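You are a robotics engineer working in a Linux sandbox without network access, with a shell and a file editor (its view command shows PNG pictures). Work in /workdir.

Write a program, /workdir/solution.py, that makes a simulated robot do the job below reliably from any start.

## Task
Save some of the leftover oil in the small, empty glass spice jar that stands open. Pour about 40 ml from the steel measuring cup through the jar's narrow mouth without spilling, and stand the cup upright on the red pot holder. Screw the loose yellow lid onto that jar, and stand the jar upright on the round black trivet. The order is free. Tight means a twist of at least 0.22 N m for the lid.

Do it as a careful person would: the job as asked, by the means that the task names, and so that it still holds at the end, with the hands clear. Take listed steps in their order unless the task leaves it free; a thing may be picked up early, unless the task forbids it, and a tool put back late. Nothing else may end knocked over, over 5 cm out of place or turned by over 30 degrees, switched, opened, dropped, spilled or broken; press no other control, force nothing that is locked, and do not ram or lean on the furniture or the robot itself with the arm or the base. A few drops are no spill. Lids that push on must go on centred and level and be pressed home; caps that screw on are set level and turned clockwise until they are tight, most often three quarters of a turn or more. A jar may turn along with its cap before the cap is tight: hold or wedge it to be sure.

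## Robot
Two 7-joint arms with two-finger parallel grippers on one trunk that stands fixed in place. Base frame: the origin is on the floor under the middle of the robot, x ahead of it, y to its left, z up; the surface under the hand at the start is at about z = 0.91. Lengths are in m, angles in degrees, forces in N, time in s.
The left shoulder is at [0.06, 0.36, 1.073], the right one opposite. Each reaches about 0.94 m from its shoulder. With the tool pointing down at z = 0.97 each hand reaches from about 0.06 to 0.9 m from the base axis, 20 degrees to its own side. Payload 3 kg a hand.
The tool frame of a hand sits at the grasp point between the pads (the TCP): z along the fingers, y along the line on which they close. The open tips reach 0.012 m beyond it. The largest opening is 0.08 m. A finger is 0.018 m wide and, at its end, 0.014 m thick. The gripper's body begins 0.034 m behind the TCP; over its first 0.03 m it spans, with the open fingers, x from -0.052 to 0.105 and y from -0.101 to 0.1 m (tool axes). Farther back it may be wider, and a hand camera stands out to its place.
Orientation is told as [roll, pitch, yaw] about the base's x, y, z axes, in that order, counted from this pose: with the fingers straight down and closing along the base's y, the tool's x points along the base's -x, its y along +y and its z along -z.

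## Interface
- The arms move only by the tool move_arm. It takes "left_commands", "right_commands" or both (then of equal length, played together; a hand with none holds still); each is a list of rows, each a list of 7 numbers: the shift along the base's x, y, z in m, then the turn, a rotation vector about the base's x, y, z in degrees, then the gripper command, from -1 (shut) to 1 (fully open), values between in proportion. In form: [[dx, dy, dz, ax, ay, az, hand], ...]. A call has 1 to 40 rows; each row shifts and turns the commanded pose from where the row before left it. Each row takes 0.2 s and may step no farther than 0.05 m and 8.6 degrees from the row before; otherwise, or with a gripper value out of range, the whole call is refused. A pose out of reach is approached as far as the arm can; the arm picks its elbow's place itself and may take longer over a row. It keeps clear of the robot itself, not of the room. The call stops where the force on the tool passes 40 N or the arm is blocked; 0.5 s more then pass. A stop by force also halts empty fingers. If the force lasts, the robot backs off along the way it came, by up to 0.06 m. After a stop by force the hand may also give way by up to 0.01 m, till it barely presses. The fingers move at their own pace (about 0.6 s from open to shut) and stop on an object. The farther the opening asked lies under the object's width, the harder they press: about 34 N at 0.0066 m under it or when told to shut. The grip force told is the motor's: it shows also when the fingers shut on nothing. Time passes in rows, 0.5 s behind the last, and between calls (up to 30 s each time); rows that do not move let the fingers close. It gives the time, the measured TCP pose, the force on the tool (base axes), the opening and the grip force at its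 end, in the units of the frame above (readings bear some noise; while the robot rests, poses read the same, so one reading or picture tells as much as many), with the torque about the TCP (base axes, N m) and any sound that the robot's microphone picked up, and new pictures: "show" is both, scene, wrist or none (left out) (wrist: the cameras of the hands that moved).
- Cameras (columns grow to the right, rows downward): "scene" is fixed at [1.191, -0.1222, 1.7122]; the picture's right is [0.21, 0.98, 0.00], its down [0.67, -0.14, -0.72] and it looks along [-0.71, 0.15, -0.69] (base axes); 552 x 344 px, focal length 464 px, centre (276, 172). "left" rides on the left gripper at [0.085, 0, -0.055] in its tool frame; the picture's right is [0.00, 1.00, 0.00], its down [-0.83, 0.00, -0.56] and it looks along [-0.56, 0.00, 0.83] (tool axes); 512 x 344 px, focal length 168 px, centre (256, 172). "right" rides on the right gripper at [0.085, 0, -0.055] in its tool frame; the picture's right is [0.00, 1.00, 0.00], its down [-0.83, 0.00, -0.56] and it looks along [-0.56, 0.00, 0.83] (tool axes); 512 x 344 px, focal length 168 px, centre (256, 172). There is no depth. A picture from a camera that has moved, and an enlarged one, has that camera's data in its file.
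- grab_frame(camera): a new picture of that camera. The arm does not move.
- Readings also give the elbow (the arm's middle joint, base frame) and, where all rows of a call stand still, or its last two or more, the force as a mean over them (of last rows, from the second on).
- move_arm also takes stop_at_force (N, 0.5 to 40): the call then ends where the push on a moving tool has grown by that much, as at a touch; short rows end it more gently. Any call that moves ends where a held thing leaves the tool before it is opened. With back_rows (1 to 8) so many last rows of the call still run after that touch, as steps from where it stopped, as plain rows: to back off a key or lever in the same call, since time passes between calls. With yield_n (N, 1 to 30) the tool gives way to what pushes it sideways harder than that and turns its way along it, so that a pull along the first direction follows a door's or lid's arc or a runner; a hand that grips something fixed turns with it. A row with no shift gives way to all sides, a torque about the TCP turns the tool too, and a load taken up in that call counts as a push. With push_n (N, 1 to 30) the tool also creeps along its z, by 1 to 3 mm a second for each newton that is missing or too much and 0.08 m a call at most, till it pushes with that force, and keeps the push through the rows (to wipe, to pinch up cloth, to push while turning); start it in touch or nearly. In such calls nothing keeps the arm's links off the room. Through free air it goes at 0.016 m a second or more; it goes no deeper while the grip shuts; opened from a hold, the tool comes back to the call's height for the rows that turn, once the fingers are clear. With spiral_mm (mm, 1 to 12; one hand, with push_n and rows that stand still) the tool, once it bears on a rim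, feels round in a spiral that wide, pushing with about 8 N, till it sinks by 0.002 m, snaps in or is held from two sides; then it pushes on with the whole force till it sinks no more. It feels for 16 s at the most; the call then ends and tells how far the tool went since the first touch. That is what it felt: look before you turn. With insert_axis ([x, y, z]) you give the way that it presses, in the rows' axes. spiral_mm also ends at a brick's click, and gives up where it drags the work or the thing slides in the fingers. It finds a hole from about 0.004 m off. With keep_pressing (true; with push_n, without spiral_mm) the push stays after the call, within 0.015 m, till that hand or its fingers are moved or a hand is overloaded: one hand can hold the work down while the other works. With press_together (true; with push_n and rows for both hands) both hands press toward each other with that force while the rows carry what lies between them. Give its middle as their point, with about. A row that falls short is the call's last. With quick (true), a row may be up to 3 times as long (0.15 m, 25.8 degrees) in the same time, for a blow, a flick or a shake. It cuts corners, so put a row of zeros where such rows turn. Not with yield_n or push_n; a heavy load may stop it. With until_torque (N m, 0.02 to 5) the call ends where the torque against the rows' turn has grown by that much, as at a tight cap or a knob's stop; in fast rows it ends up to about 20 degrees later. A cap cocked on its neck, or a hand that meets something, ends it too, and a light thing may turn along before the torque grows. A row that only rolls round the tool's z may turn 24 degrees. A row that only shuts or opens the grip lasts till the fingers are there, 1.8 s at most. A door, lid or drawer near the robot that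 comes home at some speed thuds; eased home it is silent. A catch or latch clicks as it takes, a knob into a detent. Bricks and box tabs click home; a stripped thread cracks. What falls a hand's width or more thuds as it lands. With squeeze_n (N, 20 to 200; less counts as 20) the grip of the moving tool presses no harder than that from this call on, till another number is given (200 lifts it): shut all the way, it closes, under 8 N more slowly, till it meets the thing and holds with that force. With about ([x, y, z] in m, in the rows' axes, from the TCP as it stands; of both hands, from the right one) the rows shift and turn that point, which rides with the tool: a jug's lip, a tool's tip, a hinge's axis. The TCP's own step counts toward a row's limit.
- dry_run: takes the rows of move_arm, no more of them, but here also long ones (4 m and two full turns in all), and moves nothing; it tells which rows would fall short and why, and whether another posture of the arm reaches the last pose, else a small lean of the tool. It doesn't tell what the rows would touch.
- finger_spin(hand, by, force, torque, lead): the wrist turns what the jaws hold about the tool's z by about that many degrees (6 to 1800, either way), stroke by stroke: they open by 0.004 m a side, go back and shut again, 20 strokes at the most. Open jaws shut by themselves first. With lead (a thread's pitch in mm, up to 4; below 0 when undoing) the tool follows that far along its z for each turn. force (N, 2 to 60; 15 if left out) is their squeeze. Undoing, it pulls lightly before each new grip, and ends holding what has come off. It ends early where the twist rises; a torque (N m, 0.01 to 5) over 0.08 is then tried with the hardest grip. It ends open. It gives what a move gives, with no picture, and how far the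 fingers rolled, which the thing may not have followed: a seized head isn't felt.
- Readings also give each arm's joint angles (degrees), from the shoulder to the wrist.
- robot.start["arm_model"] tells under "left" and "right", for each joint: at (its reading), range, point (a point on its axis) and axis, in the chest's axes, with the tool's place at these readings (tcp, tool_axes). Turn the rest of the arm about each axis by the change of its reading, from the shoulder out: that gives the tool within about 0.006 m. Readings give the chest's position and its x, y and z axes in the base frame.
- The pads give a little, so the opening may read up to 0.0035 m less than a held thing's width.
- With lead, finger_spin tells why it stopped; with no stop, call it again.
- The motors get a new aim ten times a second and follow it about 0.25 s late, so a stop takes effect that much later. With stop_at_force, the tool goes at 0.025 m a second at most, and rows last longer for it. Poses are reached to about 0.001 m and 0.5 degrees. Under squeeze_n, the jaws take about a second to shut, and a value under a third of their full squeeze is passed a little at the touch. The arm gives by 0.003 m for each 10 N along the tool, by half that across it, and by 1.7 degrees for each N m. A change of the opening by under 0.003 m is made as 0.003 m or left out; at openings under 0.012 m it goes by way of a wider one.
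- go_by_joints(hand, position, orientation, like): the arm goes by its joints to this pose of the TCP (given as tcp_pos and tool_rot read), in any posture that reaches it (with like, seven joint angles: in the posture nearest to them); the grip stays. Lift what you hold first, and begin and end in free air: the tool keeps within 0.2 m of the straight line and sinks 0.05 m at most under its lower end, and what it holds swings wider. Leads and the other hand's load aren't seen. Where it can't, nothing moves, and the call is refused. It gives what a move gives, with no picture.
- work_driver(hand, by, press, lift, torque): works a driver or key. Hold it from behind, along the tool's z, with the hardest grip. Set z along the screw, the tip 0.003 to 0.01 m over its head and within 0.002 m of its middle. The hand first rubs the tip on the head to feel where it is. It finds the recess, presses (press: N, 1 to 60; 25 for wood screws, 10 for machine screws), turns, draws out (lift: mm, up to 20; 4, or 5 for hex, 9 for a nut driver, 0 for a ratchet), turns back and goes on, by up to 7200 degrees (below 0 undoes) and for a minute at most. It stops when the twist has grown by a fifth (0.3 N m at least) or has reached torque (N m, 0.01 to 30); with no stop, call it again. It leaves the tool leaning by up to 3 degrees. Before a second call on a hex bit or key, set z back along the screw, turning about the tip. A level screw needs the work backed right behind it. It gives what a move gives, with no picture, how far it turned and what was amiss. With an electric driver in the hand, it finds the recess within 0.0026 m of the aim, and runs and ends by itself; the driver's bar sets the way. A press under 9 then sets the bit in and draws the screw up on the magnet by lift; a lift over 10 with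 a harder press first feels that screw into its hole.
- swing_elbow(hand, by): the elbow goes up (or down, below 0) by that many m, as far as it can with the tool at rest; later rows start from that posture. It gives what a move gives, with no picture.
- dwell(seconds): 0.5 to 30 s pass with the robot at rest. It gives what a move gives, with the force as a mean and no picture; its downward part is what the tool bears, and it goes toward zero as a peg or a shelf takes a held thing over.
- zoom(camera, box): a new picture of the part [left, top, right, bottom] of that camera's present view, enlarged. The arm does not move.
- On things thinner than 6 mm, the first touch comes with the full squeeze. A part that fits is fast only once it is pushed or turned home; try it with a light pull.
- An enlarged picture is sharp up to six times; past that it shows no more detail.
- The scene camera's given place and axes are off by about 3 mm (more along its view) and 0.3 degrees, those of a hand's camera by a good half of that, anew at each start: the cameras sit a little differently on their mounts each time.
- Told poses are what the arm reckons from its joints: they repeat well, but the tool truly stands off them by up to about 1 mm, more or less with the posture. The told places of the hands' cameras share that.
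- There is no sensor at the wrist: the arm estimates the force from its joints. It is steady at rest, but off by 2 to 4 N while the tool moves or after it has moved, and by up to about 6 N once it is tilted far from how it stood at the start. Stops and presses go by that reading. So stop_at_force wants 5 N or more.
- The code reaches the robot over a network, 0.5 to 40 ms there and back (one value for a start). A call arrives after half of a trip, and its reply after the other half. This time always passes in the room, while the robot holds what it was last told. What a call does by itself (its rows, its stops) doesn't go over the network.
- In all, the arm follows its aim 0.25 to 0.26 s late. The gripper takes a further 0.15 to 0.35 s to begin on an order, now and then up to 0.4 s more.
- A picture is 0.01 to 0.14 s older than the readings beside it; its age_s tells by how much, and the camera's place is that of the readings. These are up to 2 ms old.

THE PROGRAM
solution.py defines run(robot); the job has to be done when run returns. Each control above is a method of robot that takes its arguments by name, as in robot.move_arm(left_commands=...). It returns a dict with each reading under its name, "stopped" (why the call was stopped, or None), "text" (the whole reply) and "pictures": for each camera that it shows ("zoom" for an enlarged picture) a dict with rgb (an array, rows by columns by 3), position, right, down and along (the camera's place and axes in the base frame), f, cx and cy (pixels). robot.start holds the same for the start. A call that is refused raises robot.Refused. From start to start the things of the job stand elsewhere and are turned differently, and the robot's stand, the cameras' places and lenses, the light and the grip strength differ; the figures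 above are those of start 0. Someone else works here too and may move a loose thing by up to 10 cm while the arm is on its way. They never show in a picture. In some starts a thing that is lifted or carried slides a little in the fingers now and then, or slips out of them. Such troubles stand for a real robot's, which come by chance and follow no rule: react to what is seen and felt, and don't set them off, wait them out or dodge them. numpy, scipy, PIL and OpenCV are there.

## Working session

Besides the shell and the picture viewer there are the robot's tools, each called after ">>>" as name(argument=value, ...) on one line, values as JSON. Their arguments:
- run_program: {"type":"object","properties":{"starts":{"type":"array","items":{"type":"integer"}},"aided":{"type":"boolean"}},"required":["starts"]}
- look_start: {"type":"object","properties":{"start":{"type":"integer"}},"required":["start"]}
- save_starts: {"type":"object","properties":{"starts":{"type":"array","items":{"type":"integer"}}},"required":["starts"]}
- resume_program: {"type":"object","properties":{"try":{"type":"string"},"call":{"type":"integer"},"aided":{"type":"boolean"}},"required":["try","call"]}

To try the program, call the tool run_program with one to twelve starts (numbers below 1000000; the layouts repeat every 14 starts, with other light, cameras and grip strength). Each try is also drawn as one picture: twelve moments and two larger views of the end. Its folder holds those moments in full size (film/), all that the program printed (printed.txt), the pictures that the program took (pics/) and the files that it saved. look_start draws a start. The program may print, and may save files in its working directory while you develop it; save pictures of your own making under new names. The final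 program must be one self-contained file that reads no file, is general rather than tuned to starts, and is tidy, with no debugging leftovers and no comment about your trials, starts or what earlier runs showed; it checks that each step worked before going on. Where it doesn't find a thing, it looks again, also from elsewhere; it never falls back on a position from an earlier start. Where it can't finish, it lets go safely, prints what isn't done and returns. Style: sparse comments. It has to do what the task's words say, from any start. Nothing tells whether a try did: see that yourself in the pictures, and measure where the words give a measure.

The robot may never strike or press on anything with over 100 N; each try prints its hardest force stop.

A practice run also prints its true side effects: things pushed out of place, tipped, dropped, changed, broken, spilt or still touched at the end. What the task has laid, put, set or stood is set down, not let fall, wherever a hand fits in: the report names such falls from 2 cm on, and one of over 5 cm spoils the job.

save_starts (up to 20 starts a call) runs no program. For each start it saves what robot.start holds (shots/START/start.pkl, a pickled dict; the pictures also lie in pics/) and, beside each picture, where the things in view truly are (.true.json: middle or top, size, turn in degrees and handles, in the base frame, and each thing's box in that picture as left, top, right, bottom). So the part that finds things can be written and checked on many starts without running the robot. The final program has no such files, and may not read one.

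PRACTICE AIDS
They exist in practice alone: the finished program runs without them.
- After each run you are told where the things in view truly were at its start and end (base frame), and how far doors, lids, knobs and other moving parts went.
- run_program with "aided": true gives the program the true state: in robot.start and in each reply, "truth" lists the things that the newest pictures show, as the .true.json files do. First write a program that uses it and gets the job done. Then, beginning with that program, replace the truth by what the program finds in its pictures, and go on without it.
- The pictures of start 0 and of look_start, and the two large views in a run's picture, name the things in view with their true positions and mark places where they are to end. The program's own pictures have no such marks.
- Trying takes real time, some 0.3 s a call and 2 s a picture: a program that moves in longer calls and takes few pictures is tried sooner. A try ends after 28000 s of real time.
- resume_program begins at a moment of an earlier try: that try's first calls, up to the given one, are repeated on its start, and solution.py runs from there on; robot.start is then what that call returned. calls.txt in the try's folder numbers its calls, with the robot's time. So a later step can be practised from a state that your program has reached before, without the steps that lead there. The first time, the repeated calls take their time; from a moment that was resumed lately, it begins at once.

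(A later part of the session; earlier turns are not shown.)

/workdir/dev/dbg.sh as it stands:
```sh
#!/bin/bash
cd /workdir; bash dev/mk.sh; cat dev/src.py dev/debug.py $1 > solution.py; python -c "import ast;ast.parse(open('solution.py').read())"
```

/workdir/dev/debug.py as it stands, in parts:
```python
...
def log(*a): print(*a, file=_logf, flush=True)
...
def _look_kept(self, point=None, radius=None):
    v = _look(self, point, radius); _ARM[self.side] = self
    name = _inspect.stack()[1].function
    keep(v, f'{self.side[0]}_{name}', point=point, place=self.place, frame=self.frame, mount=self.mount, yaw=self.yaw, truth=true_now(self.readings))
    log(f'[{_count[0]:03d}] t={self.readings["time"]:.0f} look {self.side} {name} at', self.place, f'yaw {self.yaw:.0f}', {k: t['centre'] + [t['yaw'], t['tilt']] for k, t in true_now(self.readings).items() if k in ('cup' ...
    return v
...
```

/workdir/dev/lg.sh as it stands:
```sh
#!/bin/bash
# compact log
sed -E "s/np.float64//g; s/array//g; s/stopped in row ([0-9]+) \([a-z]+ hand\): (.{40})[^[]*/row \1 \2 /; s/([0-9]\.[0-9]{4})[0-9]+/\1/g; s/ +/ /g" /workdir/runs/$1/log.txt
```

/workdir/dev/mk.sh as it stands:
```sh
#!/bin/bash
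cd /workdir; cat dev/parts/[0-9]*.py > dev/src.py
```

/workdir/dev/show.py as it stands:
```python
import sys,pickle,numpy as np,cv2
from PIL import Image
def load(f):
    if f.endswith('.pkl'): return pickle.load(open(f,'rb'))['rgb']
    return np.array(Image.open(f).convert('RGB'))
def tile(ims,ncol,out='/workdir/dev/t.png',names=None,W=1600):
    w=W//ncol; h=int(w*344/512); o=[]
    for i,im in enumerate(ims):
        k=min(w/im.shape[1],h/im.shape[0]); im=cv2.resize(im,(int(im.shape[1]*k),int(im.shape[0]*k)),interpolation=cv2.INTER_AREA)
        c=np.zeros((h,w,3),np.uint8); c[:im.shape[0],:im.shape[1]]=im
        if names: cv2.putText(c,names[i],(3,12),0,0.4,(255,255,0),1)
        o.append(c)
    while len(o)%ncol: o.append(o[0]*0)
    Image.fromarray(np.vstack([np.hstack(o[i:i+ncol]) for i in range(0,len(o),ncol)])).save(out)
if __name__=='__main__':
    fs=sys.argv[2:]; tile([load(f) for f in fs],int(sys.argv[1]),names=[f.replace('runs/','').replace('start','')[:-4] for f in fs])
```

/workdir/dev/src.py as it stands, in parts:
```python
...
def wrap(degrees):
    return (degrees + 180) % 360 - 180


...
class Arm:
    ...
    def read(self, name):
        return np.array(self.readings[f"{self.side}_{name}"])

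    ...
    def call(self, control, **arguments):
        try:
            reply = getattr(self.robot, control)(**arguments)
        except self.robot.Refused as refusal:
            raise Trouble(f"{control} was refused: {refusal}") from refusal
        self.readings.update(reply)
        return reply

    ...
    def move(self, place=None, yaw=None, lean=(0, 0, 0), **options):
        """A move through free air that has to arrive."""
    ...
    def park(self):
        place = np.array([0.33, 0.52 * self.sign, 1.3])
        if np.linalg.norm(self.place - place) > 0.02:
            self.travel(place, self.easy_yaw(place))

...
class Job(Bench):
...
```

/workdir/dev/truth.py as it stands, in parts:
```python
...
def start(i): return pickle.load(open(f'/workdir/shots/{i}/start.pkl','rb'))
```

```bash
cd /workdir; python dev/show.py 2 runs/023_start1/039*.pkl runs/023_start1/038*.pkl runs/023_start6/027*.pkl runs/023_start6/020*.pkl; bash dev/lg.sh 023_start12 | grep -E "roll|turn_until" | cut -c1-150 | awk '{print $0}' | sed -E 's/ . left roll//; s/\{[^}]*\}//'; bash dev/lg.sh 023_start10 | grep -B12 -A25 "left the tool" | cut -c1-240
```

```text
 [-240.0, 8.0]  at [0.7096 0.0889 1.01 ] yaw -197.5 w 0.0382 g 43.1 F [-3. -2.2 9. ] Tz 0.03 0.21 t=332
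>> turn_until_tight [32]
 [-6.0, 2.0]  at [0.5604 0.1505 1.1298] yaw -0.8 w 0.0386 g 23.3 F [-1.7 -0.2 0.8] Tz 0.05 -0.2 t=362
 [-6.0, 2.0]  at [0.5603 0.1506 1.1301] yaw -7.0 w 0.0386 g 22.0 F [-0.7 -0.3 -1.5] Tz 0.04 -0.17 t=363
 [-6.0, 2.0]  at [0.5603 0.1505 1.1301] yaw -13.0 w 0.0386 g 23.0 F [-1.2 0.1 -1.7] Tz 0.03 -0.18 t=364
 [-6.0, 2.0]  at [0.5604 0.1506 1.1301] yaw -18.9 w 0.0386 g 22.7 F [-1.8 -1.5 -2.6] Tz 0.09 -0.2 t=365
 [-6.0, 2.0]  at [0.5604 0.1506 1.13 ] yaw -24.7 w 0.0386 g 22.8 F [-1.3 -1.8 -0.6] Tz 0.17 -0.24 t=366
 [-6.0, 2.0]  at [0.5605 0.1508 1.13 ] yaw -30.6 w 0.0386 g 22.4 F [-0.7 -1.4 -0.7] Tz 0.27 -0.34 t=368
 [-6.0, 2.0]  at [0.5605 0.151 1.1299] yaw -36.4 w 0.0386 g 22.5 F [-2.1 -1.3 -1.6] Tz 0.35 -0.42 t=369
 [-6.0, 2.0]  at [0.5606 0.1511 1.1299] yaw -42.5 w 0.0386 g 22.5 F [-2.4 -2.3 -1.8] Tz 0.37 -0.52 t=370
 [-6.0, 2.0]  at [0.5606 0.1511 1.1299] yaw -48.3 w 0.0386 g 22.8 F [-1.9 -1.3 -0.7] Tz 0.48 -0.56 t=371
 [-6.0, 2.0]  at [0.5603 0.1511 1.1299] yaw -54.1 w 0.0386 g 21.4 F [-2.5 -0.6 -2.5] Tz 0.55 -0.57 t=372
 [-6.0, 2.0]  at [0.5603 0.1512 1.13 ] yaw -60.4 w 0.0386 g 21.2 F [-1. -1.2 -0.8] Tz 0.51 -0.51 t=374
 [-6.0, 2.0]  at [0.5602 0.1512 1.1301] yaw -66.4 w 0.0382 g 20.2 F [-0.7 1.2 -2.4] Tz 0.39 -0.4 t=375
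 [-6.0, 2.0]  at [0.5603 0.1513 1.1299] yaw -71.9 w 0.0382 g 20.1 F [-0.3 1.6 -1.1] Tz 0.57 -0.62 t=376
 [-6.0, 2.0]  at [0.5606 0.1518 1.1296] yaw -77.9 w 0.0386 g 20.9 F [-1.5 2.9 0.2] Tz 0.53 -0.52 t=377
 [-6.0, 2.0]  at [0.5604 0.1509 1.13 ] yaw -84.3 w 0.0387 g 21.4 F [ 1.1 0.7 -1.7] Tz 0.52 -0.15 t=378
 [-6.0, 2.0]  at [0.5605 0.1504 1.1297] yaw -90.3 w 0.0384 g 20.3 F [ 0.5 0.9 -0.8] Tz 0.19 -0.06 t=379
 [-6.0, 2.0]  at [0.5608 0.1511 1.1299] yaw -95.8 w 0.0381 g 18.8 F [ 1.5 -0.8 -0.2] Tz 0.54 -0.48 t=380
 [-6.0, 2.0]  at [0.5605 0.1506 1.1299] yaw -101.8 w 0.0386 g 21.0 F [ 2.1 1.4 -0.3] Tz 0.6 -0.45 t=381
 [-6.0, 2.0]  at [0.5604 0.1504 1.1303] yaw -108.4 w 0.0387 g 21.5 F [ 0.5 -0.3 -0.2] Tz 0.53 -0.29 t=382
 [-6.0, 2.0]  at [0.5608 0.1518 1.1303] yaw -114.2 w 0.0386 g 20.6 F [ 4. 1.5 -0.9] Tz 0.49 -0.28 t=384
 [-6.0, 2.0]  at [0.5606 0.1508 1.1298] yaw -120.1 w 0.0381 g 18.8 F [ 0.6 -1.3 -1. ] Tz 0.36 -0.32 t=385
 [-6.0, 2.0]  at [0.5606 0.1511 1.1301] yaw -126.0 w 0.0386 g 20.9 F [ 1.9 0.1 -0.6] Tz 0.49 -0.55 t=386
 [-6.0, 2.0]  at [0.5608 0.1515 1.1302] yaw -132.2 w 0.0387 g 21.6 F [ 2.5 -1.3 0. ] Tz 0.35 -0.46 t=387
 [-6.0, 2.0]  at [0.5604 0.151 1.1303] yaw -138.4 w 0.0386 g 21.0 F [ 0.8 -0.6 -0.7] Tz 0.32 -0.3 t=388
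 [-6.0, 2.0]  at [0.5606 0.1502 1.1299] yaw -144.3 w 0.0382 g 19.0 F [ 0.3 -0.8 0.2] Tz 0.23 -0.12 t=389
 [-6.0, 2.0]  at [0.561 0.1508 1.1299] yaw -150.0 w 0.0382 g 19.8 F [ 1.7 -2.8 -0.3] Tz 0.68 -0.48 t=390
 [-6.0, 2.0]  at [0.5607 0.1507 1.1299] yaw -156.0 w 0.0387 g 21.7 F [ 1.3 -1.5 1.1] Tz 0.55 -0.26 t=391
 [-6.0, 2.0]  at [0.5599 0.1504 1.1304] yaw -162.0 w 0.0387 g 21.4 F [ 0.5 -2.2 0.1] Tz 0.35 -0.35 t=393
 [-6.0, 2.0]  at [0.56 0.1506 1.1301] yaw -168.3 w 0.0382 g 19.9 F [-3.1 -1.9 -0.4] Tz 0.32 -0.23 t=394
 [-6.0, 2.0]  at [0.5607 0.1507 1.13 ] yaw -174.5 w 0.0382 g 20.2 F [-1.3 -0.6 0.3] Tz 0.53 -0.51 t=395
 [-6.0, 2.0]  at [0.5603 0.1511 1.13 ] yaw -180.8 w 0.0386 g 21.7 F [ 1.6 -2.4 1.1] Tz 0.59 -0.56 t=396
<< turn_until_tight True
>> make_room []
>> take_cup []
 . right open_to [0.05] {} at [ 0.6375 -0.2851 1.1623] yaw 75.0 w 0.0500 g 0.0 F [-1. -1. -0.9] Tz -0.04 -0.24 t=248
[030] t=250 look right take_cup at [ 0.6516 -0.2368 1.0798] yaw 75 {'cup': [0.648, -0.247, 0.947, 75.0, 1], 'jar': [0.698, 0.041, 0.96, -16.0, 0], 'lid': [0.57, 0.12, 0.919, 90.0, 0]}
 fit_cup [0.03] -> (0.9882, ([ 0.637 , -0.2888, 0.922 ]))
 . right lower [1.007] {} at [ 0.6508 -0.237 1.0064] yaw 75.0 w 0.0500 g 0.0 F [ 0.4 -1.1 -1.2] Tz -0.07 -0.09 t=255
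[031] t=256 look right take_cup at [ 0.6509 -0.2369 1.0068] yaw 75 {'cup': [0.648, -0.247, 0.947, 75.0, 1], 'jar': [0.698, 0.041, 0.96, -16.0, 0], 'lid': [0.57, 0.12, 0.919, 90.0, 0]}
 fit_cup [0.03] -> (0.9360, ([ 0.6373, -0.2885, 0.922 ]))
 . right lower [0.971] {} at [ 0.6507 -0.2362 0.9718] yaw 75.0 w 0.0500 g 0.1 F [ 0.5 -0.7 -0.2] Tz -0.03 -0.21 t=259
[032] t=260 look right take_cup at [ 0.6507 -0.2363 0.9718] yaw 75 {'cup': [0.648, -0.247, 0.947, 75.0, 1], 'jar': [0.698, 0.041, 0.96, -16.0, 0], 'lid': [0.57, 0.12, 0.919, 90.0, 0]}
 fit_cup [0.01] -> (0.9345, ([ 0.6373, -0.2885, 0.922 ]))
 . right open_to [0.0] {} at [ 0.6508 -0.2359 0.9719] yaw 75.0 w 0.0167 g 43.2 F [ 0.8 -1.4 -0.2] Tz -0.07 -0.22 t=262
 !! right move_arm row 5 the held thing left the tool; the comman ['stopped in row 5 (right hand): the held thing left the tool; the commanded pose is now the measured one'] [ 0.651 -0.2363 1.0156] 0.0
TROUBLE the right hand did not get where it should
>> let_go []
 . right open_to [0.08] {} at [ 0.651 -0.236 1.0156] yaw 75.0 w 0.0799 g 0.1 F [ 0.4 -0.1 -2.1] Tz -0.12 -0.21 t=264
 . left open_to [0.08] {} at [0.3295 0.5201 1.3004] yaw -129.5 w 0.0799 g 0.0 F [ 1.9 -0.7 0.3] Tz -0.1 -0.07 t=270
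>> find ['jar']
[033] t=276 look left inspect at [0.6145 0.0499 1.1097] yaw -186 {'cup': [0.65, -0.239, 0.947, 75.0, 1], 'jar': [0.698, 0.041, 0.96, -16.0, 0], 'lid': [0.57, 0.12, 0.919, 90.0, 0]}
 fit_jar [0.04] -> (0.9995, ([0.6983, 0.0404, 0.91 ]))
<< find [0.6983 0.0404 0.91 ]
>> find ['cup']
[034] t=284 look right inspect at [ 0.637 -0.288 1.1622] yaw 75 {'cup': [0.65, -0.239, 0.947, 75.0, 1], 'jar': [0.698, 0.041, 0.96, -16.0, 0]}
 fit_cup [0.04] -> (0.9867, ([ 0.6385, -0.2813, 0.922 ]))
<< find [ 0.6385 -0.2813 0.922 ]
>> make_room []
>> take_cup []
 . right open_to [0.05] {} at [ 0.637 -0.288 1.1622] yaw 75.0 w 0.0500 g 0.1 F [1.1 0.7 0.2] Tz -0.07 -0.06 t=285
[035] t=287 look right take_cup at [ 0.6527 -0.2299 1.0797] yaw 75 {'cup': [0.65, -0.239, 0.947, 75.0, 1], 'jar': [0.698, 0.041, 0.96, -16.0, 0], 'lid': [0.57, 0.12, 0.919, 90.0, 0]}
 fit_cup [0.03] -> (0.9927, ([ 0.6388, -0.281 , 0.922 ]))
 . right lower [1.007] {} at [ 0.6528 -0.229 1.0067] yaw 74.5 w 0.0500 g 0.0 F [ 0.9 -1. -0.4] Tz -0.1 -0.11 t=291
[036] t=292 look right take_cup at [ 0.6528 -0.229 1.0069] yaw 74 {'cup': [0.65, -0.239, 0.947, 75.0, 1], 'jar': [0.698, 0.041, 0.96, -16.0, 0], 'lid': [0.57, 0.12, 0.919, 90.0, 0]}
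 fit_cup [0.03] -> (0.9208, ([ 0.639 , -0.2805, 0.922 ]))
 . right lower [0.971] {} at [ 0.6535 -0.2283 0.9712] yaw 75.0 w 0.0500 g 0.0 F [ 1.3 -0.5 -0.5] Tz -0.18 -0.19 t=295
[037] t=296 look right take_cup at [ 0.6535 -0.2283 0.9711] yaw 75 {'cup': [0.65, -0.239, 0.947, 75.0, 1], 'jar': [0.698, 0.041, 0.96, -16.0, 0], 'lid': [0.57, 0.12, 0.919, 90.0, 0]}
 fit_cup [0.01] -> (0.9623, ([ 0.6393, -0.2803, 0.922 ]))
 . right open_to [0.0] {} at [ 0.6535 -0.2283 0.9712] yaw 75.0 w 0.0168 g 43.5 F [ 1.3 -0.4 -0.5] Tz -0.18 -0.21 t=298
[038] t=302 look right see_held_cup at [ 0.653 -0.228 1.0792] yaw 75 {'cup': [0.649, -0.239, 1.055, 75.0, 1], 'jar': [0.698, 0.041, 0.96, -16.0, 0], 'lid': [0.57, 0.12, 0.919, 90.0, 0]}
```

View /workdir/dev/t.png

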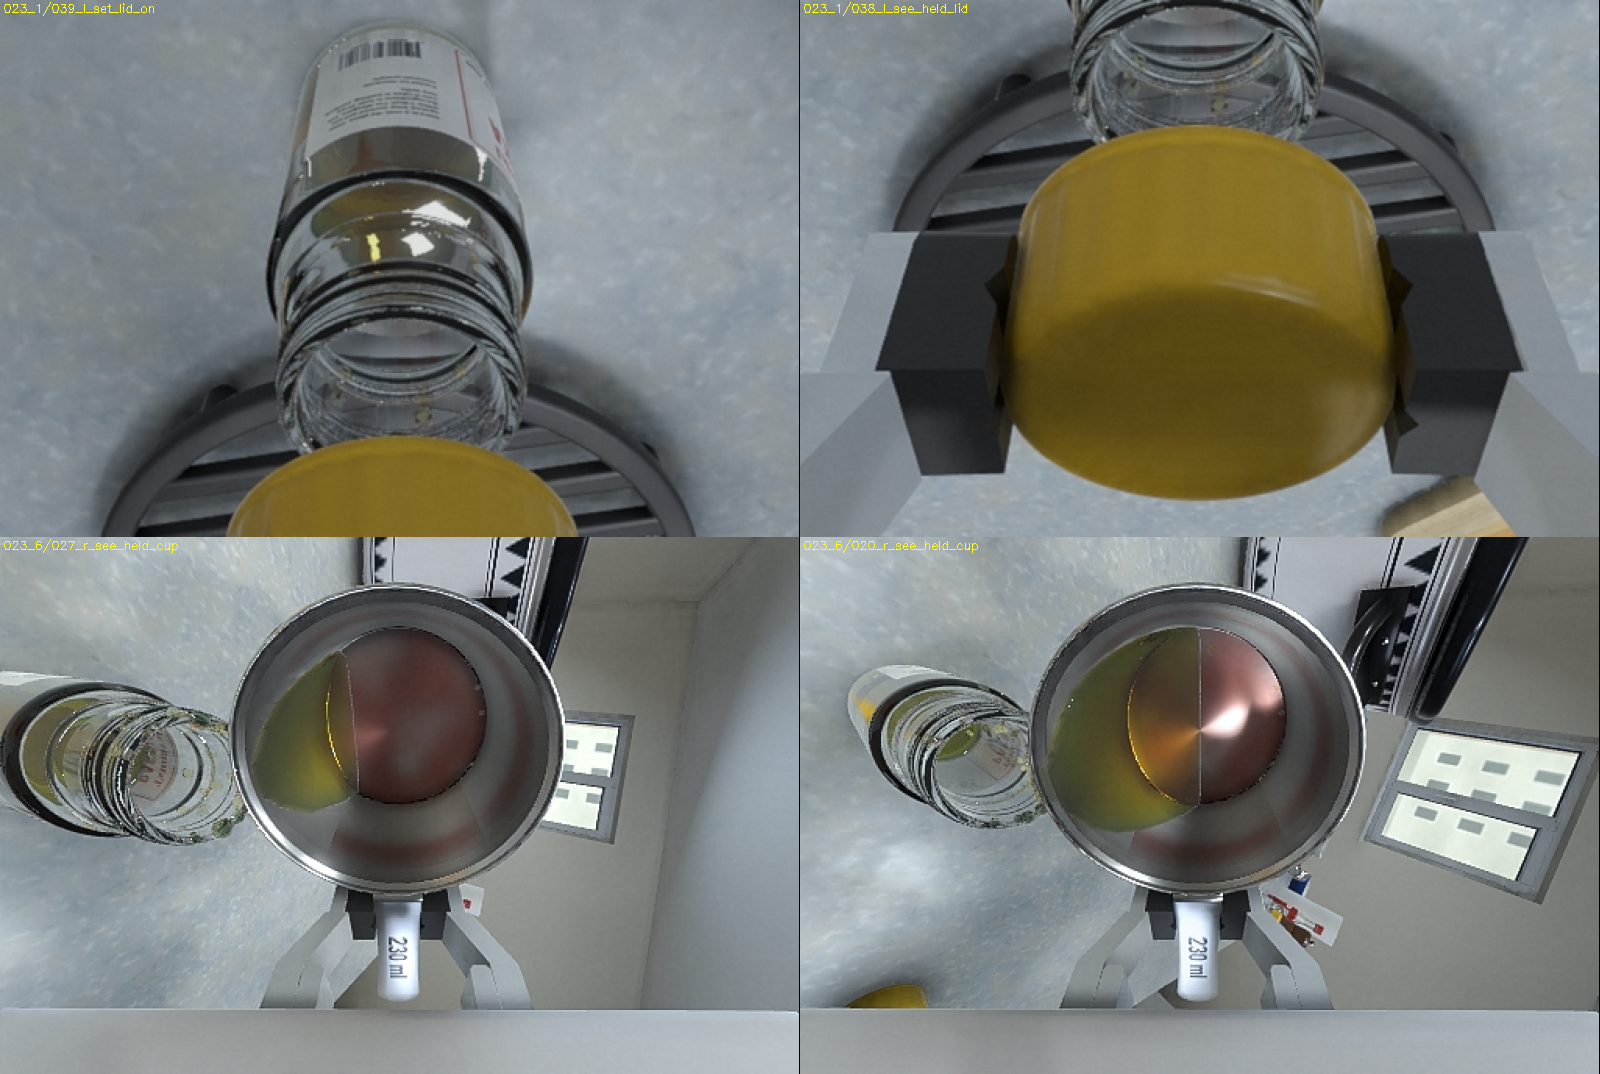

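```bash
cd /workdir; cat dev/kin.py dev/kpour.py; python - <<'EOF'
import pickle,glob
s=pickle.load(open(sorted(glob.glob('shots/*/start.pkl'))[0],'rb'))
for side in ('left','right'):
    m=s['arm_model'][side]
    print(side,[j['range'] for j in m['joints']] if 'joints' in m else m)
EOF
head -c 1500 runs/023_start10/calls.txt | tail -c 400
```

```text
import pickle,numpy as np
from scipy.spatial.transform import Rotation as Rot
R0=np.diag([-1.,1.,-1.])
def rot(axis,deg):
    a=np.array(axis,float); return Rot.from_rotvec(a/np.linalg.norm(a)*np.radians(deg)).as_matrix()
def rpy(r,p,y): return Rot.from_euler('xyz',[r,p,y],degrees=True).as_matrix()@R0
S=pickle.load(open('/workdir/shots/0/start.pkl','rb'))
def rod(a,t):
    K=np.array([[0,-a[2],a[1]],[a[2],0,-a[0]],[-a[1],a[0],0]]); return np.eye(3)+np.sin(t)*K+(1-np.cos(t))*K@K
class Arm:
    def __init__(s,h):
        m=S['arm_model'][h]; s.q0=np.array(m['at']); s.lim=np.array(m['range']); s.P=np.array(m['point'])+[0,0,1.073]; s.A=np.array(m['axis']); s.A/=np.linalg.norm(s.A,axis=1)[:,None]
        s.t=np.array(m['tcp'])+[0,0,1.073]; s.R=np.array(m['tool_axes']).T
    def fk(s,q):
        R=np.eye(3); t=np.zeros(3); Ps=[]; As=[]
        for i in range(7):
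            Ps.append(R@s.P[i]+t); As.append(R@s.A[i])
            Ri=rod(s.A[i],np.radians(q[i]-s.q0[i])); t=t+R@(s.P[i]-Ri@s.P[i]); R=R@Ri
        return R@s.t+t,R@s.R,np.array(Ps),np.array(As)
    def ik(s,p,R,q,it=60,k=0.3):
        q=np.array(q,float); mid=s.lim.mean(1); half=(s.lim[:,1]-s.lim[:,0])/2
        for n in range(it):
            pp,RR,Ps,As=s.fk(q); e=np.r_[p-pp,Rot.from_matrix(R@RR.T).as_rotvec()*0.3]
            J=np.vstack([np.cross(As,pp-Ps).T,As.T*0.3]); Ji=J.T@np.linalg.inv(J@J.T+1e-5*np.eye(6))
            x=(q-mid)/half; g=-k*x**5*(n<it-5)
            dq=np.degrees(Ji@e+(np.eye(7)-Ji@J)@g); dq*=min(1,15/max(abs(dq).max(),1e-9)); q=np.clip(q+dq,s.lim[:,0],s.lim[:,1])
        return q,np.linalg.norm(e)
    def margin(s,q): return min((q-s.lim[:,0]).min(),(s.lim[:,1]-q).min())
    def track(s,q,poses,k=0.05):
        worst=999;err=0
        for p,R in poses:
            q,e=s.ik(p,R,q,it=12,k=k); worst=min(worst,s.margin(q)); err=max(err,e)
        return q,worst,err
def line(p0,R0_,p1,R1,n=20):
    rv=Rot.from_matrix(R1@R0_.T).as_rotvec()
    return [(np.array(p0)+(np.array(p1)-p0)*t,Rot.from_rotvec(rv*t).as_matrix()@R0_) for t in np.linspace(0,1,n)[1:]]
if __name__=='__main__':
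    np.set_printoptions(precision=2,suppress=True,linewidth=150)
    a=Arm('right')
    for g in ([0.56,0.06,1.05],[0.56,0.15,1.05],[0.62,0.1,1.05],[0.5,0.1,1.05]):
      for beta in (0,70,90,110):
        u=np.array([np.cos(np.radians(beta)),np.sin(np.radians(beta)),0]); g=np.array(g)
        p1=g-0.15*u+[0,0,0.1]
        P=line(a.t,a.R,p1,rpy(0,0,beta))+line(p1,rpy(0,0,beta),g-0.1*u,rpy(0,-90,beta))+line(g-0.1*u,rpy(0,-90,beta),g,rpy(0,-90,beta),5)
        q,w,e=a.track(a.q0,P); Ps=a.fk(q)[2]
        print(g,beta,np.round(q),round(w),round(e,4),'wrist',Ps[4],'elbow',Ps[3])
import sys; sys.path.insert(0,'dev')
from kin import Arm as K, line, rpy
from src import *
np.set_printoptions(precision=2,suppress=True,linewidth=170)
a=K('right')
for s in (-1,1):
 dls=(-90,-60,-30,30,45,60,75,90)
 print('s',s,dls)
 for jar in ([0.386,0.151],[0.439,-0.032],[0.525,0.224],[0.57,0.06],[0.629,0.0],[0.683,0.045],[0.68,0.15],[0.62,-0.1]):
    al=bearing(np.array(jar)-SHOULDER['right'])
    out=[]
    for dl in dls:
        far=al+dl; yaw=far+90*s
        if yaw-al<-125: yaw+=360
        d=-heading(far); R0=orientation(yaw); lip=np.array([0.065,0,-0.002])+0.039*(R0.T@d)
        def pp(phi):
            R=orientation(yaw,lean_toward(far,phi)); return above(jar,0.1+min(0.06,0.005+0.014/np.tan(np.radians(max(phi,1)))))-R@lip,R
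        if apart(pp(0)[0],SHOULDER['right'])>0.775: out.append('       far       '); continue
        P=[(a.t+(pp(0)[0]-a.t)*t,orientation(yaw*t)) for t in np.linspace(0,1,10)]
        q,w,e=a.track(a.q0,P); w=999; sp=0
        for p in range(0,88,7):
            q2,w2,e2=a.track(q,[pp(p)]); sp=max(sp,abs(q2-q).max()/7); q=q2; w=min(w,w2); e=max(e,e2)
            if e>0.004: break
        out.append(f'   fail at {p:2d}    ' if e>0.004 else f'm{w:2.0f} v{sp:3.1f} {q[4]:4.0f} {q[5]:3.0f}')
    print(f'{jar[0]:.2f} {jar[1]:5.2f}','|'.join(out))
left {'at': [5.75, -21.49, 6.26, 112.52, 2.28, 88.89, 11.56], 'range': [[-164.0, 164.0], [-99.0, 99.0], [-164.0, 164.0], [6.0, 174.0], [-164.0, 164.0], [-33.0, 179.0], [-209.0, 119.0]], 'point': [[0.06, 0.36, 0.0], [0.06, 0.36, 0.0], [-0.0552, 0.3716, 0.294], [0.0199, 0.355, 0.3241], [0.397, 0.2746, 0.3988], [0.397, 0.2746, 0.3988], [0.4831, 0.2571, 0.2917]], 'axis': [[0.0, 0.0, -1.0], [0.1002, 0.995, 0.0], [0.3644, -0.0367, -0.9305], [0.2006, 0.9789, 0.04], [-0.9796, 0.2, 0.02], [0.2, 0.9798, 0.0001], [0.0007, -0.0003, 1.0]], 'slides': [False, False, False, False, False, False, False], 'tcp': [0.4831, 0.2571, 0.1917], 'tool_axes': [[-1.0, -0.0003, 0.0007], [-0.0003, 1.0, 0.0003], [-0.0007, 0.0003, -1.0]]}
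right {'at': [7.95, -16.79, 10.15, 103.14, 2.92, 93.42, 17.87], 'range': [[-164.0, 164.0], [-99.0, 99.0], [-164.0, 164.0], [6.0, 174.0], [-164.0, 164.0], [-33.0, 179.0], [-209.0, 119.0]], 'point': [[0.06, -0.36, 0.0], [0.06, -0.36, 0.0], [-0.0304, -0.3726, 0.3025], [0.0446, -0.3475, 0.326], [0.4035, -0.2274, 0.431], [0.4035, -0.2274, 0.431], [0.4872, -0.2005, 0.324]], 'axis': [[0.0, 0.0, 1.0], [-0.1383, 0.9904, 0.0], [-0.2861, -0.04, 0.9574], [-0.3033, 0.9515, -0.0509], [0.9502, 0.3061, 0.0594], [-0.3066, 0.9518, 0.0], [-0.0002, -0.0001, -1.0]], 'slides': [False, False, False, False, False, False, False], 'tcp': [0.4872, -0.2005, 0.224], 'tool_axes': [[-1.0, 0.0003, 0.0002], [0.0003, 1.0, -0.0001], [-0.0002, -0.0001, -1.0]]}
2.4 s move_arm
64 106.3 s move_arm
65 107.1 s move_arm
66 115.4 s move_arm
67 115.4 s grab_frame
68 119.5 s move_arm
69 120.5 s dwell
70 120.5 s grab_frame
71 123.0 s move_arm
72 124.5 s move_arm
73 126.0 s move_arm
74 126.8 s move_arm
75 128.3 s move_arm
76 129.0 s move_arm
77 132.4 s move_arm
78 133.8 s move_arm
79 137.8 s move_arm
80 138.8 s dwell
81 138.8 s zoom
82 142.8 s move_arm
83 145.8 s 
```

```bash
cd /workdir; cat > dev/jumps.py <<'EOF'
import sys,re,ast,numpy as np
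for d in sys.argv[1:]:
    last={}; out=[]
    for l in open(d+'/log.txt'):
        m=re.match(r'\[(\d+)\] t=(\d+) look (\w+) (\w+) at .* (\{.*\})',l)
        if not m: continue
        T=ast.literal_eval(m.group(5))
        for k,v in T.items():
            v=np.array(v)
            if k in last and v[2]<0.985 and last[k][2]<0.985 and np.hypot(*(v-last[k])[:2])>0.004 and not (k=='cup' and v[2]>0.96):
                out.append(f'{k}@{m.group(1)}:{m.group(4)} {last[k][:2]}->{v[:2]}')
            last[k]=v
    print(d,out)
EOF
python dev/jumps.py runs/023_*; grep -c free_spot runs/023_*/log.txt
```

```text
runs/023_start1 ['jar@006:inspect [0.525 0.224]->[0.65 0.16]']
runs/023_start10 ['jar@007:inspect [ 0.758 -0.015]->[0.698 0.041]', 'cup@028:inspect [ 0.648 -0.243]->[ 0.648 -0.247]', 'cup@033:inspect [ 0.648 -0.247]->[ 0.65  -0.239]']
runs/023_start11 ['jar@006:inspect [0.768 0.04 ]->[0.71  0.091]']
runs/023_start12 ['jar@007:inspect [0.787 0.09 ]->[0.71 0.09]']
runs/023_start13 []
runs/023_start2 []
runs/023_start4 []
runs/023_start5 ['jar@015:inspect [0.794 0.037]->[0.71  0.091]']
runs/023_start6 ['jar@006:inspect [0.717 0.169]->[0.69  0.149]']
runs/023_start7 []
runs/023_start8 []
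runs/023_start9 ['jar@006:inspect [0.553 0.009]->[0.599 0.01 ]']
runs/023_start1/log.txt:2
runs/023_start10/log.txt:2
runs/023_start11/log.txt:2
runs/023_start12/log.txt:2
runs/023_start13/log.txt:0
runs/023_start2/log.txt:0
runs/023_start4/log.txt:0
runs/023_start5/log.txt:2
runs/023_start6/log.txt:2
runs/023_start7/log.txt:0
runs/023_start8/log.txt:0
runs/023_start9/log.txt:2
```

```bash
cd /workdir; python - <<'EOF'
p='dev/debug.py'; s=open(p).read()
s=s.replace("""f'yaw {self.yaw:.0f}', {k: t""","""f'yaw {self.yaw:.0f} q', np.int32(self.read('joint angles')), 'elb', self.read('elbow').round(2), {k: t""")
open(p,'w').write(s)
EOF
cat > dev/p_q.py <<'EOF'

_pour = Job.pour
def _p(self):
    try: _pour(self)
    except Trouble: pass
    raise SystemExit
Job.pour = _p
_run = run
def run(robot):
    try: _run(robot)
    except SystemExit: pass
EOF
bash dev/dbg.sh dev/p_q.py
```

```text
(no output)
```

>>> run_program(starts=[10,12], aided=true)

```text
start 10: the program ran to its end; ended at 107 s after 65 calls; force stops 0; side effects: measuring cup is still touched; picture: runs/024_start10/film.png
truly, at the start (base frame, m): measuring cup middle [0.583, -0.082, 0.936], turned -122.0 degrees; paprika jar middle [0.758, -0.015, 0.96], turned -18.0 degrees; pot holder middle [0.63, -0.29, 0.916], turned 90.0 degrees; trivet top [0.77, 0.26, 0.928], turned 64.0 degrees; lid middle [0.59, -0.43, 1.004], turned 90.0 degrees; lid middle [0.57, 0.12, 0.919], turned 90.0 degrees; oregano jar middle [0.59, -0.43, 0.96], turned 90.0 degrees; trivet middle [0.77, 0.26, 0.919], turned 64.0 degrees
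truly, at the end (base frame, m): measuring cup middle [0.686, -0.022, 1.049], turned -149.0 degrees; paprika jar middle [0.697, 0.042, 0.96], turned -19.0 degrees; pot holder middle [0.63, -0.29, 0.916], turned 90.0 degrees; trivet top [0.77, 0.26, 0.928], turned 64.0 degrees; lid middle [0.57, 0.12, 0.919], turned 90.0 degrees; trivet middle [0.77, 0.26, 0.919], turned 64.0 degrees; stoneware crock middle [1.05, -0.1, 1.043], turned -19.0 degrees; slow cooker middle [1.05, -0.1, 0.998], turned -19.0 degrees; heat dial middle [1.007, -0.226, 0.978], turned to 0.0 degrees (shut 0.0, open 180.0); lid middle [0.59, -0.43, 1.004], turned 90.0 degrees; oregano jar middle [0.59, -0.43, 0.96], turned 90.0 degrees
truly, parts that move: heat dial turns from 0 (shut) to 180 (open) degrees: 0 at the start, 0 to 0 on the way, 0 at the end

start 12: the program ran to its end; ended at 271 s after 136 calls; force stops 0; side effects: measuring cup is still touched; picture: runs/024_start12/film.png
truly, at the start (base frame, m): measuring cup middle [0.74, -0.129, 0.936], turned -126.0 degrees; paprika jar middle [0.787, 0.09, 0.96], turned 98.0 degrees; pot holder middle [0.63, -0.34, 0.916], turned 90.0 degrees; trivet top [0.669, 0.244, 0.928], turned -8.0 degrees; lid middle [0.59, -0.48, 1.004], turned 90.0 degrees; lid middle [0.57, 0.07, 0.919], turned 90.0 degrees; trivet middle [0.669, 0.244, 0.919], turned -8.0 degrees; oregano jar middle [0.59, -0.48, 0.96], turned 90.0 degrees
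truly, at the end (base frame, m): measuring cup middle [0.697, 0.03, 1.05], turned -145.0 degrees; paprika jar middle [0.71, 0.091, 0.96], turned 96.0 degrees; pot holder middle [0.63, -0.34, 0.916], turned 90.0 degrees; trivet top [0.669, 0.244, 0.928], turned -8.0 degrees; lid middle [0.57, 0.07, 0.919], turned 90.0 degrees; trivet middle [0.669, 0.244, 0.919], turned -8.0 degrees; stoneware crock middle [1.05, -0.15, 1.043], turned -19.0 degrees; slow cooker middle [1.05, -0.15, 0.998], turned -19.0 degrees
truly, parts that move: heat dial turns from 0 (shut) to 180 (open) degrees: 0 at the start, 0 to 0 on the way, 0 at the end; kitchen timer's dial turns from 0 (shut) to 355 (open) degrees: 0 at the start, 0 to 0 on the way, 0 at the end
Trying again: the right hand did not get where it should.
```

```bash
cd /workdir; for s in 10 12; do bash dev/lg.sh 024_start$s | grep -E "look right|!!|TROUBLE" | sed -E "s/\{.*//" | cut -c1-200; done
```

```text
[003] t=28 look right inspect at [ 0.6023 -0.045 1.1501] yaw 0 q [18 12 13 91 -2 76 32] elb [ 0.19 -0.3 1.36] 
 !! left move_arm row 3 the force on the tool changed by as much [] [0.7001 0.0404 1.0053] 0.0332
[008] t=77 look right take_cup at [ 0.5765 -0.0921 1.0794] yaw 238 q [ 134 -46 -86 106 -47 81 -179] elb [ 0.28 -0.47 1.29] 
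[009] t=83 look right take_cup at [ 0.577 -0.0922 0.9954] yaw 238 q [ 135 -50 -94 112 -53 72 -177] elb [ 0.29 -0.47 1.27] 
[010] t=87 look right take_cup at [ 0.5763 -0.0931 0.9592] yaw 238 q [ 137 -51 -97 114 -56 69 -175] elb [ 0.3 -0.47 1.26] 
[011] t=92 look right see_held_cup at [ 0.5761 -0.0924 1.0796] yaw 239 q [ 133 -46 -86 107 -47 80 -180] elb [ 0.28 -0.47 1.29] 
[012] t=97 look right see_held_cup at [ 0.6739 -0.0229 1.0733] yaw 212 q [ 163 -51 -106 76 -48 85 -159] elb [ 0.33 -0.36 1.25] 
[013] t=101 look right see_held_cup at [ 0.6733 -0.0247 1.08 ] yaw 212 q [ 163 -64 -89 74 -73 101 -153] elb [ 0.36 -0.36 1.21] 
 !! right move_arm None ['right hand out of reach, approached as far as the arm can: row 8 (row 8: joint 1 at its end (1 is at the shoulder); short by 0.004 m and 1.0 degrees)'] [ 0.6743 -0.0281 1.076
TROUBLE the cup could not be held over the jar
[003] t=27 look right inspect at [ 0.7162 -0.1162 1.1499] yaw 0 q [19 28 1 67 0 84 20] elb [ 0.27 -0.28 1.31] 
 !! left move_arm row 3 the force on the tool changed by as much [] [0.7098 0.0904 1.0048] 0.0333
[008] t=71 look right take_cup at [ 0.7355 -0.1389 1.08 ] yaw 235 q [ -2 33 29 73 -16 77 -208] elb [ 0.3 -0.33 1.3 ] 
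[009] t=77 look right take_cup at [ 0.733 -0.1402 0.9953] yaw 235 q [ -4 35 29 83 -17 65 -206] elb [ 0.31 -0.34 1.29] 
[010] t=81 look right take_cup at [ 0.7325 -0.1381 0.9586] yaw 235 q [ -3 37 28 85 -19 61 -205] elb [ 0.31 -0.34 1.28] 
 !! right move_arm row 5 the held thing left the tool; the comman ['stopped in row 5 (right hand): the held thing left the tool; the commanded pose is now the measured one'] [ 0.7321 -0.1388 1.0069] 0
TROUBLE the right hand did not get where it should
[012] t=108 look right inspect at [ 0.7142 -0.1143 1.151 ] yaw 129 q [ -8 34 44 67 -23 87 -97] elb [ 0.29 -0.34 1.3 ] 
[013] t=114 look right take_cup at [ 0.7252 -0.1458 1.0799] yaw 233 q [ -22 41 59 77 -35 80 -196] elb [ 0.31 -0.39 1.28] 
[014] t=120 look right take_cup at [ 0.7245 -0.1469 0.9947] yaw 233 q [ -23 44 56 85 -37 71 -194] elb [ 0.32 -0.4 1.27] 
[015] t=124 look right take_cup at [ 0.7252 -0.1471 0.9588] yaw 232 q [ -22 46 54 86 -39 67 -193] elb [ 0.33 -0.4 1.26] 
[016] t=130 look right see_held_cup at [ 0.7248 -0.147 1.0798] yaw 232 q [ -22 41 59 77 -34 80 -196] elb [ 0.31 -0.39 1.28] 
[017] t=135 look right see_held_cup at [0.6891 0.0254 1.0725] yaw 215 q [ 1 47 52 62 -35 84 -168] elb [ 0.33 -0.29 1.25] 
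[018] t=139 look right see_held_cup at [0.6883 0.0266 1.0809] yaw 215 q [ 3 42 49 68 -42 81 -164] elb [ 0.31 -0.28 1.27] 
[019] t=142 look right see_held_cup at [0.6879 0.0268 1.0691] yaw 216 q [ 6 42 46 70 -48 81 -162] elb [ 0.31 -0.27 1.27] 
[020] t=146 look right see_held_cup at [0.687 0.0286 1.0592] yaw 216 q [ 9 41 43 71 -53 81 -159] elb [ 0.3 -0.26 1.27] 
[021] t=150 look right see_held_cup at [0.6859 0.0302 1.0564] yaw 216 q [ 13 41 40 72 -58 83 -157] elb [ 0.3 -0.25 1.27] 
[022] t=153 look right see_held_cup at [0.684 0.0323 1.0556] yaw 216 q [ 16 41 37 72 -63 85 -155] elb [ 0.29 -0.24 1.27] 
[023] t=156 look right see_held_cup at [0.683 0.0345 1.0553] yaw 216 q [ 20 42 35 71 -67 88 -154] elb [ 0.29 -0.23 1.26] 
[024] t=166 look right see_held_cup at [0.6821 0.0341 1.0547] yaw 219 q [ 17 39 37 77 -71 84 -151] elb [ 0.29 -0.24 1.27] 
[025] t=175 look right see_held_cup at [0.6821 0.0352 1.0558] yaw 218 q [ 19 40 36 76 -73 86 -151] elb [ 0.29 -0.23 1.27] 
[026] t=185 look right see_held_cup at [0.6813 0.0371 1.0547] yaw 219 q [ 20 41 35 75 -75 87 -150] elb [ 0.28 -0.22 1.27] 
[027] t=194 look right see_held_cup at [0.6805 0.0372 1.0553] yaw 220 q [ 21 40 34 77 -76 87 -150] elb [ 0.28 -0.22 1.27] 
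[028] t=204 look right see_held_cup at [0.6799 0.0384 1.0551] yaw 219 q [ 22 41 33 76 -78 88 -149] elb [ 0.28 -0.22 1.27] 
[029] t=213 look right see_held_cup at [0.6793 0.04 1.0556] yaw 219 q [ 24 42 32 74 -79 91 -150] elb [ 0.28 -0.21 1.26] 
[030] t=223 look right see_held_cup at [0.6778 0.0419 1.0562] yaw 220 q [ 25 42 31 75 -80 92 -150] elb [ 0.28 -0.2 1.26] 
[031] t=232 look right see_held_cup at [0.6773 0.0418 1.0549] yaw 220 q [ 26 42 30 76 -83 92 -148] elb [ 0.28 -0.2 1.26] 
[032] t=242 look right see_held_cup at [0.6761 0.0434 1.056 ] yaw 221 q [ 27 42 29 76 -84 93 -148] elb [ 0.28 -0.2 1.26] 
[033] t=251 look right see_held_cup at [0.6756 0.0456 1.0554] yaw 220 q [ 29 44 28 74 -85 96 -149] elb [ 0.28 -0.19 1.25] 
```

```bash
cd /workdir; for s in 10 12; do bash dev/lg.sh 024_start$s | grep -E "look left" | sed -E "s/\{.*//" | cut -c1-200; done; grep -n -E " (6[5-9]|7[0-8])\.[0-9] s" runs/024_start10/calls.txt
```

```text
[001] t=16 look left inspect at [ 0.6487 -0.0155 1.1096] yaw -190 q [ 19 28 18 74 -8 78 -152] elb [0.26 0.26 1.31] 
[002] t=18 look left inspect at [0.6631 0.0047 1.1099] yaw -188 q [ 18 28 17 74 -8 78 -153] elb [0.26 0.27 1.31] 
[004] t=39 look left inspect at [0.6621 0.0031 1.109 ] yaw -188 q [ 19 28 15 74 -7 78 -153] elb [0.26 0.27 1.31] 
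[005] t=42 look left take_jar at [ 0.7371 -0.0042 1.0879] yaw -208 q [ 15 32 17 75 -11 57 -174] elb [0.28 0.27 1.3 ] 
[006] t=46 look left take_jar at [ 0.7466 -0.0102 1.0412] yaw -208 q [ 16 36 16 76 -12 52 -173] elb [0.3 0.27 1.28] 
[007] t=62 look left inspect at [0.6145 0.0498 1.1104] yaw -186 q [ 11 14 20 94 -5 71 -153] elb [0.21 0.3 1.36] 
[001] t=16 look left inspect at [0.6851 0.0911 1.1093] yaw -181 q [ 14 23 11 81 -4 75 -154] elb [0.25 0.3 1.33] 
[002] t=18 look left inspect at [0.702 0.0907 1.1107] yaw -180 q [ 14 27 11 75 -4 78 -154] elb [0.27 0.29 1.32] 
[004] t=36 look left inspect at [0.7017 0.091 1.1103] yaw -180 q [ 15 26 9 76 -4 77 -155] elb [0.26 0.29 1.32] 
[005] t=38 look left take_jar at [0.7685 0.0969 1.0904] yaw -200 q [ 12 31 11 74 -7 62 -176] elb [0.29 0.3 1.3 ] 
[006] t=42 look left take_jar at [0.7781 0.0934 1.0411] yaw -200 q [ 11 35 11 76 -8 57 -176] elb [0.3 0.29 1.28] 
[007] t=58 look left inspect at [0.6247 0.0938 1.1099] yaw -182 q [ 11 12 14 96 -3 71 -154] elb [0.2 0.31 1.36] 
[011] t=98 look left inspect at [0.6241 0.0946 1.1103] yaw -182 q [ 14 12 12 97 -2 70 -155] elb [0.2 0.31 1.36] 
40:40 66.7 s move_arm
41:41 67.8 s move_arm
42:42 76.0 s move_arm
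43:43 77.0 s dwell
44:44 77.0 s zoom
45:45 77.9 s move_arm
```

```bash
cd /workdir; cat > dev/p_q.py <<'EOF'

def run(robot):
    job = Job(robot); R = job.right
    def show(tag):
        log(tag, f't={R.readings["time"]:.1f}', R.place, f'yaw {R.yaw:.0f}', np.int32(R.read('joint angles')), R.read('elbow'))
    def gbj(place, yaw, like):
        try:
            r = R.call('go_by_joints', hand='right', position=list(place), orientation=[0, 0, float(wrap(yaw))], like=like)
            log(r['text'].split('\n')[-1], r['stopped'])
        except Trouble as t: pass
        show('gbj')
    show('start')
    gbj([0.6, -0.09, 1.2], 238, [27, 20, 0, 90, 0, 80, -209])
    R.move(np.array([0.576, -0.092, 1.08]), 238); show('over cup')
    R.move(np.array([0.674, -0.023, 1.08]), 212); show('over jar')
    R.move(np.array([0.45, -0.02, 1.08]), 238); show('near')
    R.move(np.array([0.674, -0.023, 1.08]), 212); show('over jar')
    R.park(); show('park')
    R.move(np.array([0.576, -0.092, 1.08]), 238); show('over cup')
    R.move(np.array([0.576, -0.092, 1.2]), 238); show('over cup')
    gbj([0.576, -0.092, 1.2], 238, [27, 20, 0, 90, 0, 80, -209])
    R.park(); show('park')
    gbj([0.33, -0.52, 1.3], 0, [-30, -40, 0, 130, 0, 90, -30])
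    gbj([0.45, 0.0, 1.2], -80, [43, 10, 0, 100, 0, 80, 119])
    R.move(np.array([0.45, 0.0, 0.97]) + [0, 0, .12], -80); show('near')
    R.move(np.array([0.674, -0.023, 1.08]), 212); show('over jar')
EOF
bash dev/dbg.sh dev/p_q.py
```

```text
(no output)
```

>>> resume_program(try="024_start10", call=41)

```text
start 10: the program ran to its end; ended at 116 s after 15 calls; force stops 0; side effects: none; picture: runs/025_start10/film.png
truly, at the start (base frame, m): measuring cup middle [0.583, -0.082, 0.936], turned -122.0 degrees; paprika jar middle [0.758, -0.015, 0.96], turned -18.0 degrees; pot holder middle [0.63, -0.29, 0.916], turned 90.0 degrees; trivet top [0.77, 0.26, 0.928], turned 64.0 degrees; lid middle [0.59, -0.43, 1.004], turned 90.0 degrees; lid middle [0.57, 0.12, 0.919], turned 90.0 degrees; oregano jar middle [0.59, -0.43, 0.96], turned 90.0 degrees; trivet middle [0.77, 0.26, 0.919], turned 64.0 degrees
truly, at the end (base frame, m): measuring cup middle [0.583, -0.082, 0.936], turned -122.0 degrees; paprika jar middle [0.697, 0.042, 0.96], turned -19.0 degrees; pot holder middle [0.63, -0.29, 0.916], turned 90.0 degrees; trivet top [0.77, 0.26, 0.928], turned 64.0 degrees; lid middle [0.57, 0.12, 0.919], turned 90.0 degrees; trivet middle [0.77, 0.26, 0.919], turned 64.0 degrees; stoneware crock middle [1.05, -0.1, 1.043], turned -19.0 degrees; slow cooker middle [1.05, -0.1, 0.998], turned -19.0 degrees; heat dial middle [1.007, -0.226, 0.978], turned to 0.0 degrees (shut 0.0, open 180.0); lid middle [0.59, -0.43, 1.004], turned 90.0 degrees; oregano jar middle [0.59, -0.43, 0.96], turned 90.0 degrees
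truly, parts that move: heat dial turns from 0 (shut) to 180 (open) degrees: 0 at the start, 0 to 0 on the way, 0 at the end
```

```bash
cd /workdir; bash dev/lg.sh 025_start10 | cut -c1-260
```

```text
start t=67.8 [ 0.3301 -0.5199 1.3004] yaw 0 [ 0 -43 -18 121 -12 100 -14] [-0.0998 -0.3881 1.3558]
chest axes: [[1.0, 0.0, 0.0], [0.0, 1.0, 0.0], [0.0, 0.0, 1.0]] None
gbj t=73.1 [ 0.6002 -0.0898 1.1998] yaw 238 [ 1 8 27 89 -4 82 -208] [ 0.1789 -0.3191 1.3739]
over cup t=74.4 [ 0.5751 -0.0925 1.0799] yaw 238 [ 0 5 27 110 -2 63 -208] [ 0.164 -0.3209 1.38 ]
over jar t=76.6 [ 0.675 -0.0223 1.0811] yaw 212 [ 10 30 24 77 -11 75 -176] [ 0.2738 -0.2849 1.3079]
near t=79.4 [ 0.4503 -0.0201 1.0796] yaw 238 [ 7 -6 32 123 3 61 -200] [ 0.0871 -0.3119 1.3949]
over jar t=81.3 [ 0.6739 -0.023 1.0802] yaw 212 [ 10 30 25 77 -12 75 -176] [ 0.273 -0.287 1.309]
park t=85.7 [ 0.3294 -0.52 1.2994] yaw 129 [ -24 -40 -3 121 -2 98 -157] [-0.0721 -0.304 1.367 ]
over cup t=90.1 [ 0.5757 -0.0931 1.0799] yaw 238 [ 2 5 25 110 -3 63 -208] [ 0.163 -0.3199 1.38 ]
over cup t=92.2 [ 0.5764 -0.0907 1.1999] yaw 238 [ -7 4 36 95 -2 81 -208] [ 0.1561 -0.323 1.3829]
chest axes: [[1.0, 0.0, 0.0], [0.0, 1.0, 0.0], [0.0, 0.0, 1.0]] None
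gbj t=93.1 [ 0.5766 -0.0917 1.1997] yaw 238 [ -8 4 36 95 -2 81 -208] [ 0.1561 -0.323 1.3829]
park t=97.0 [ 0.3292 -0.5204 1.3001] yaw 129 [ -39 -40 5 121 3 99 -164] [-0.0449 -0.262 1.367 ]
chest axes: [[1.0, 0.0, 0.0], [0.0, 1.0, -0.0001], [0.0, 0.0001, 1.0]] None
gbj t=100.9 [ 0.3302 -0.52 1.3003] yaw -0 [-31 -40 0 121 0 98 -30] [-0.061 -0.2861 1.367 ]
chest axes: [[1.0, 0.0, 0.0], [0.0, 1.0, 0.0], [0.0, 0.0, 1.0]] None
gbj t=105.1 [0.4503 0.0004 1.2001] yaw -80 [ -4 -7 44 105 5 80 118] [ 0.0791 -0.3039 1.394 ]
near t=106.4 [ 0.4499 -0.0006 1.0894] yaw -80 [-10 -6 51 120 5 63 118] [ 0.088 -0.3 1.3929]
over jar t=115.9 [ 0.6738 -0.0225 1.0801] yaw 212 [ -14 46 66 75 -41 84 -162] [ 0.3221 -0.3479 1.268 ]
```

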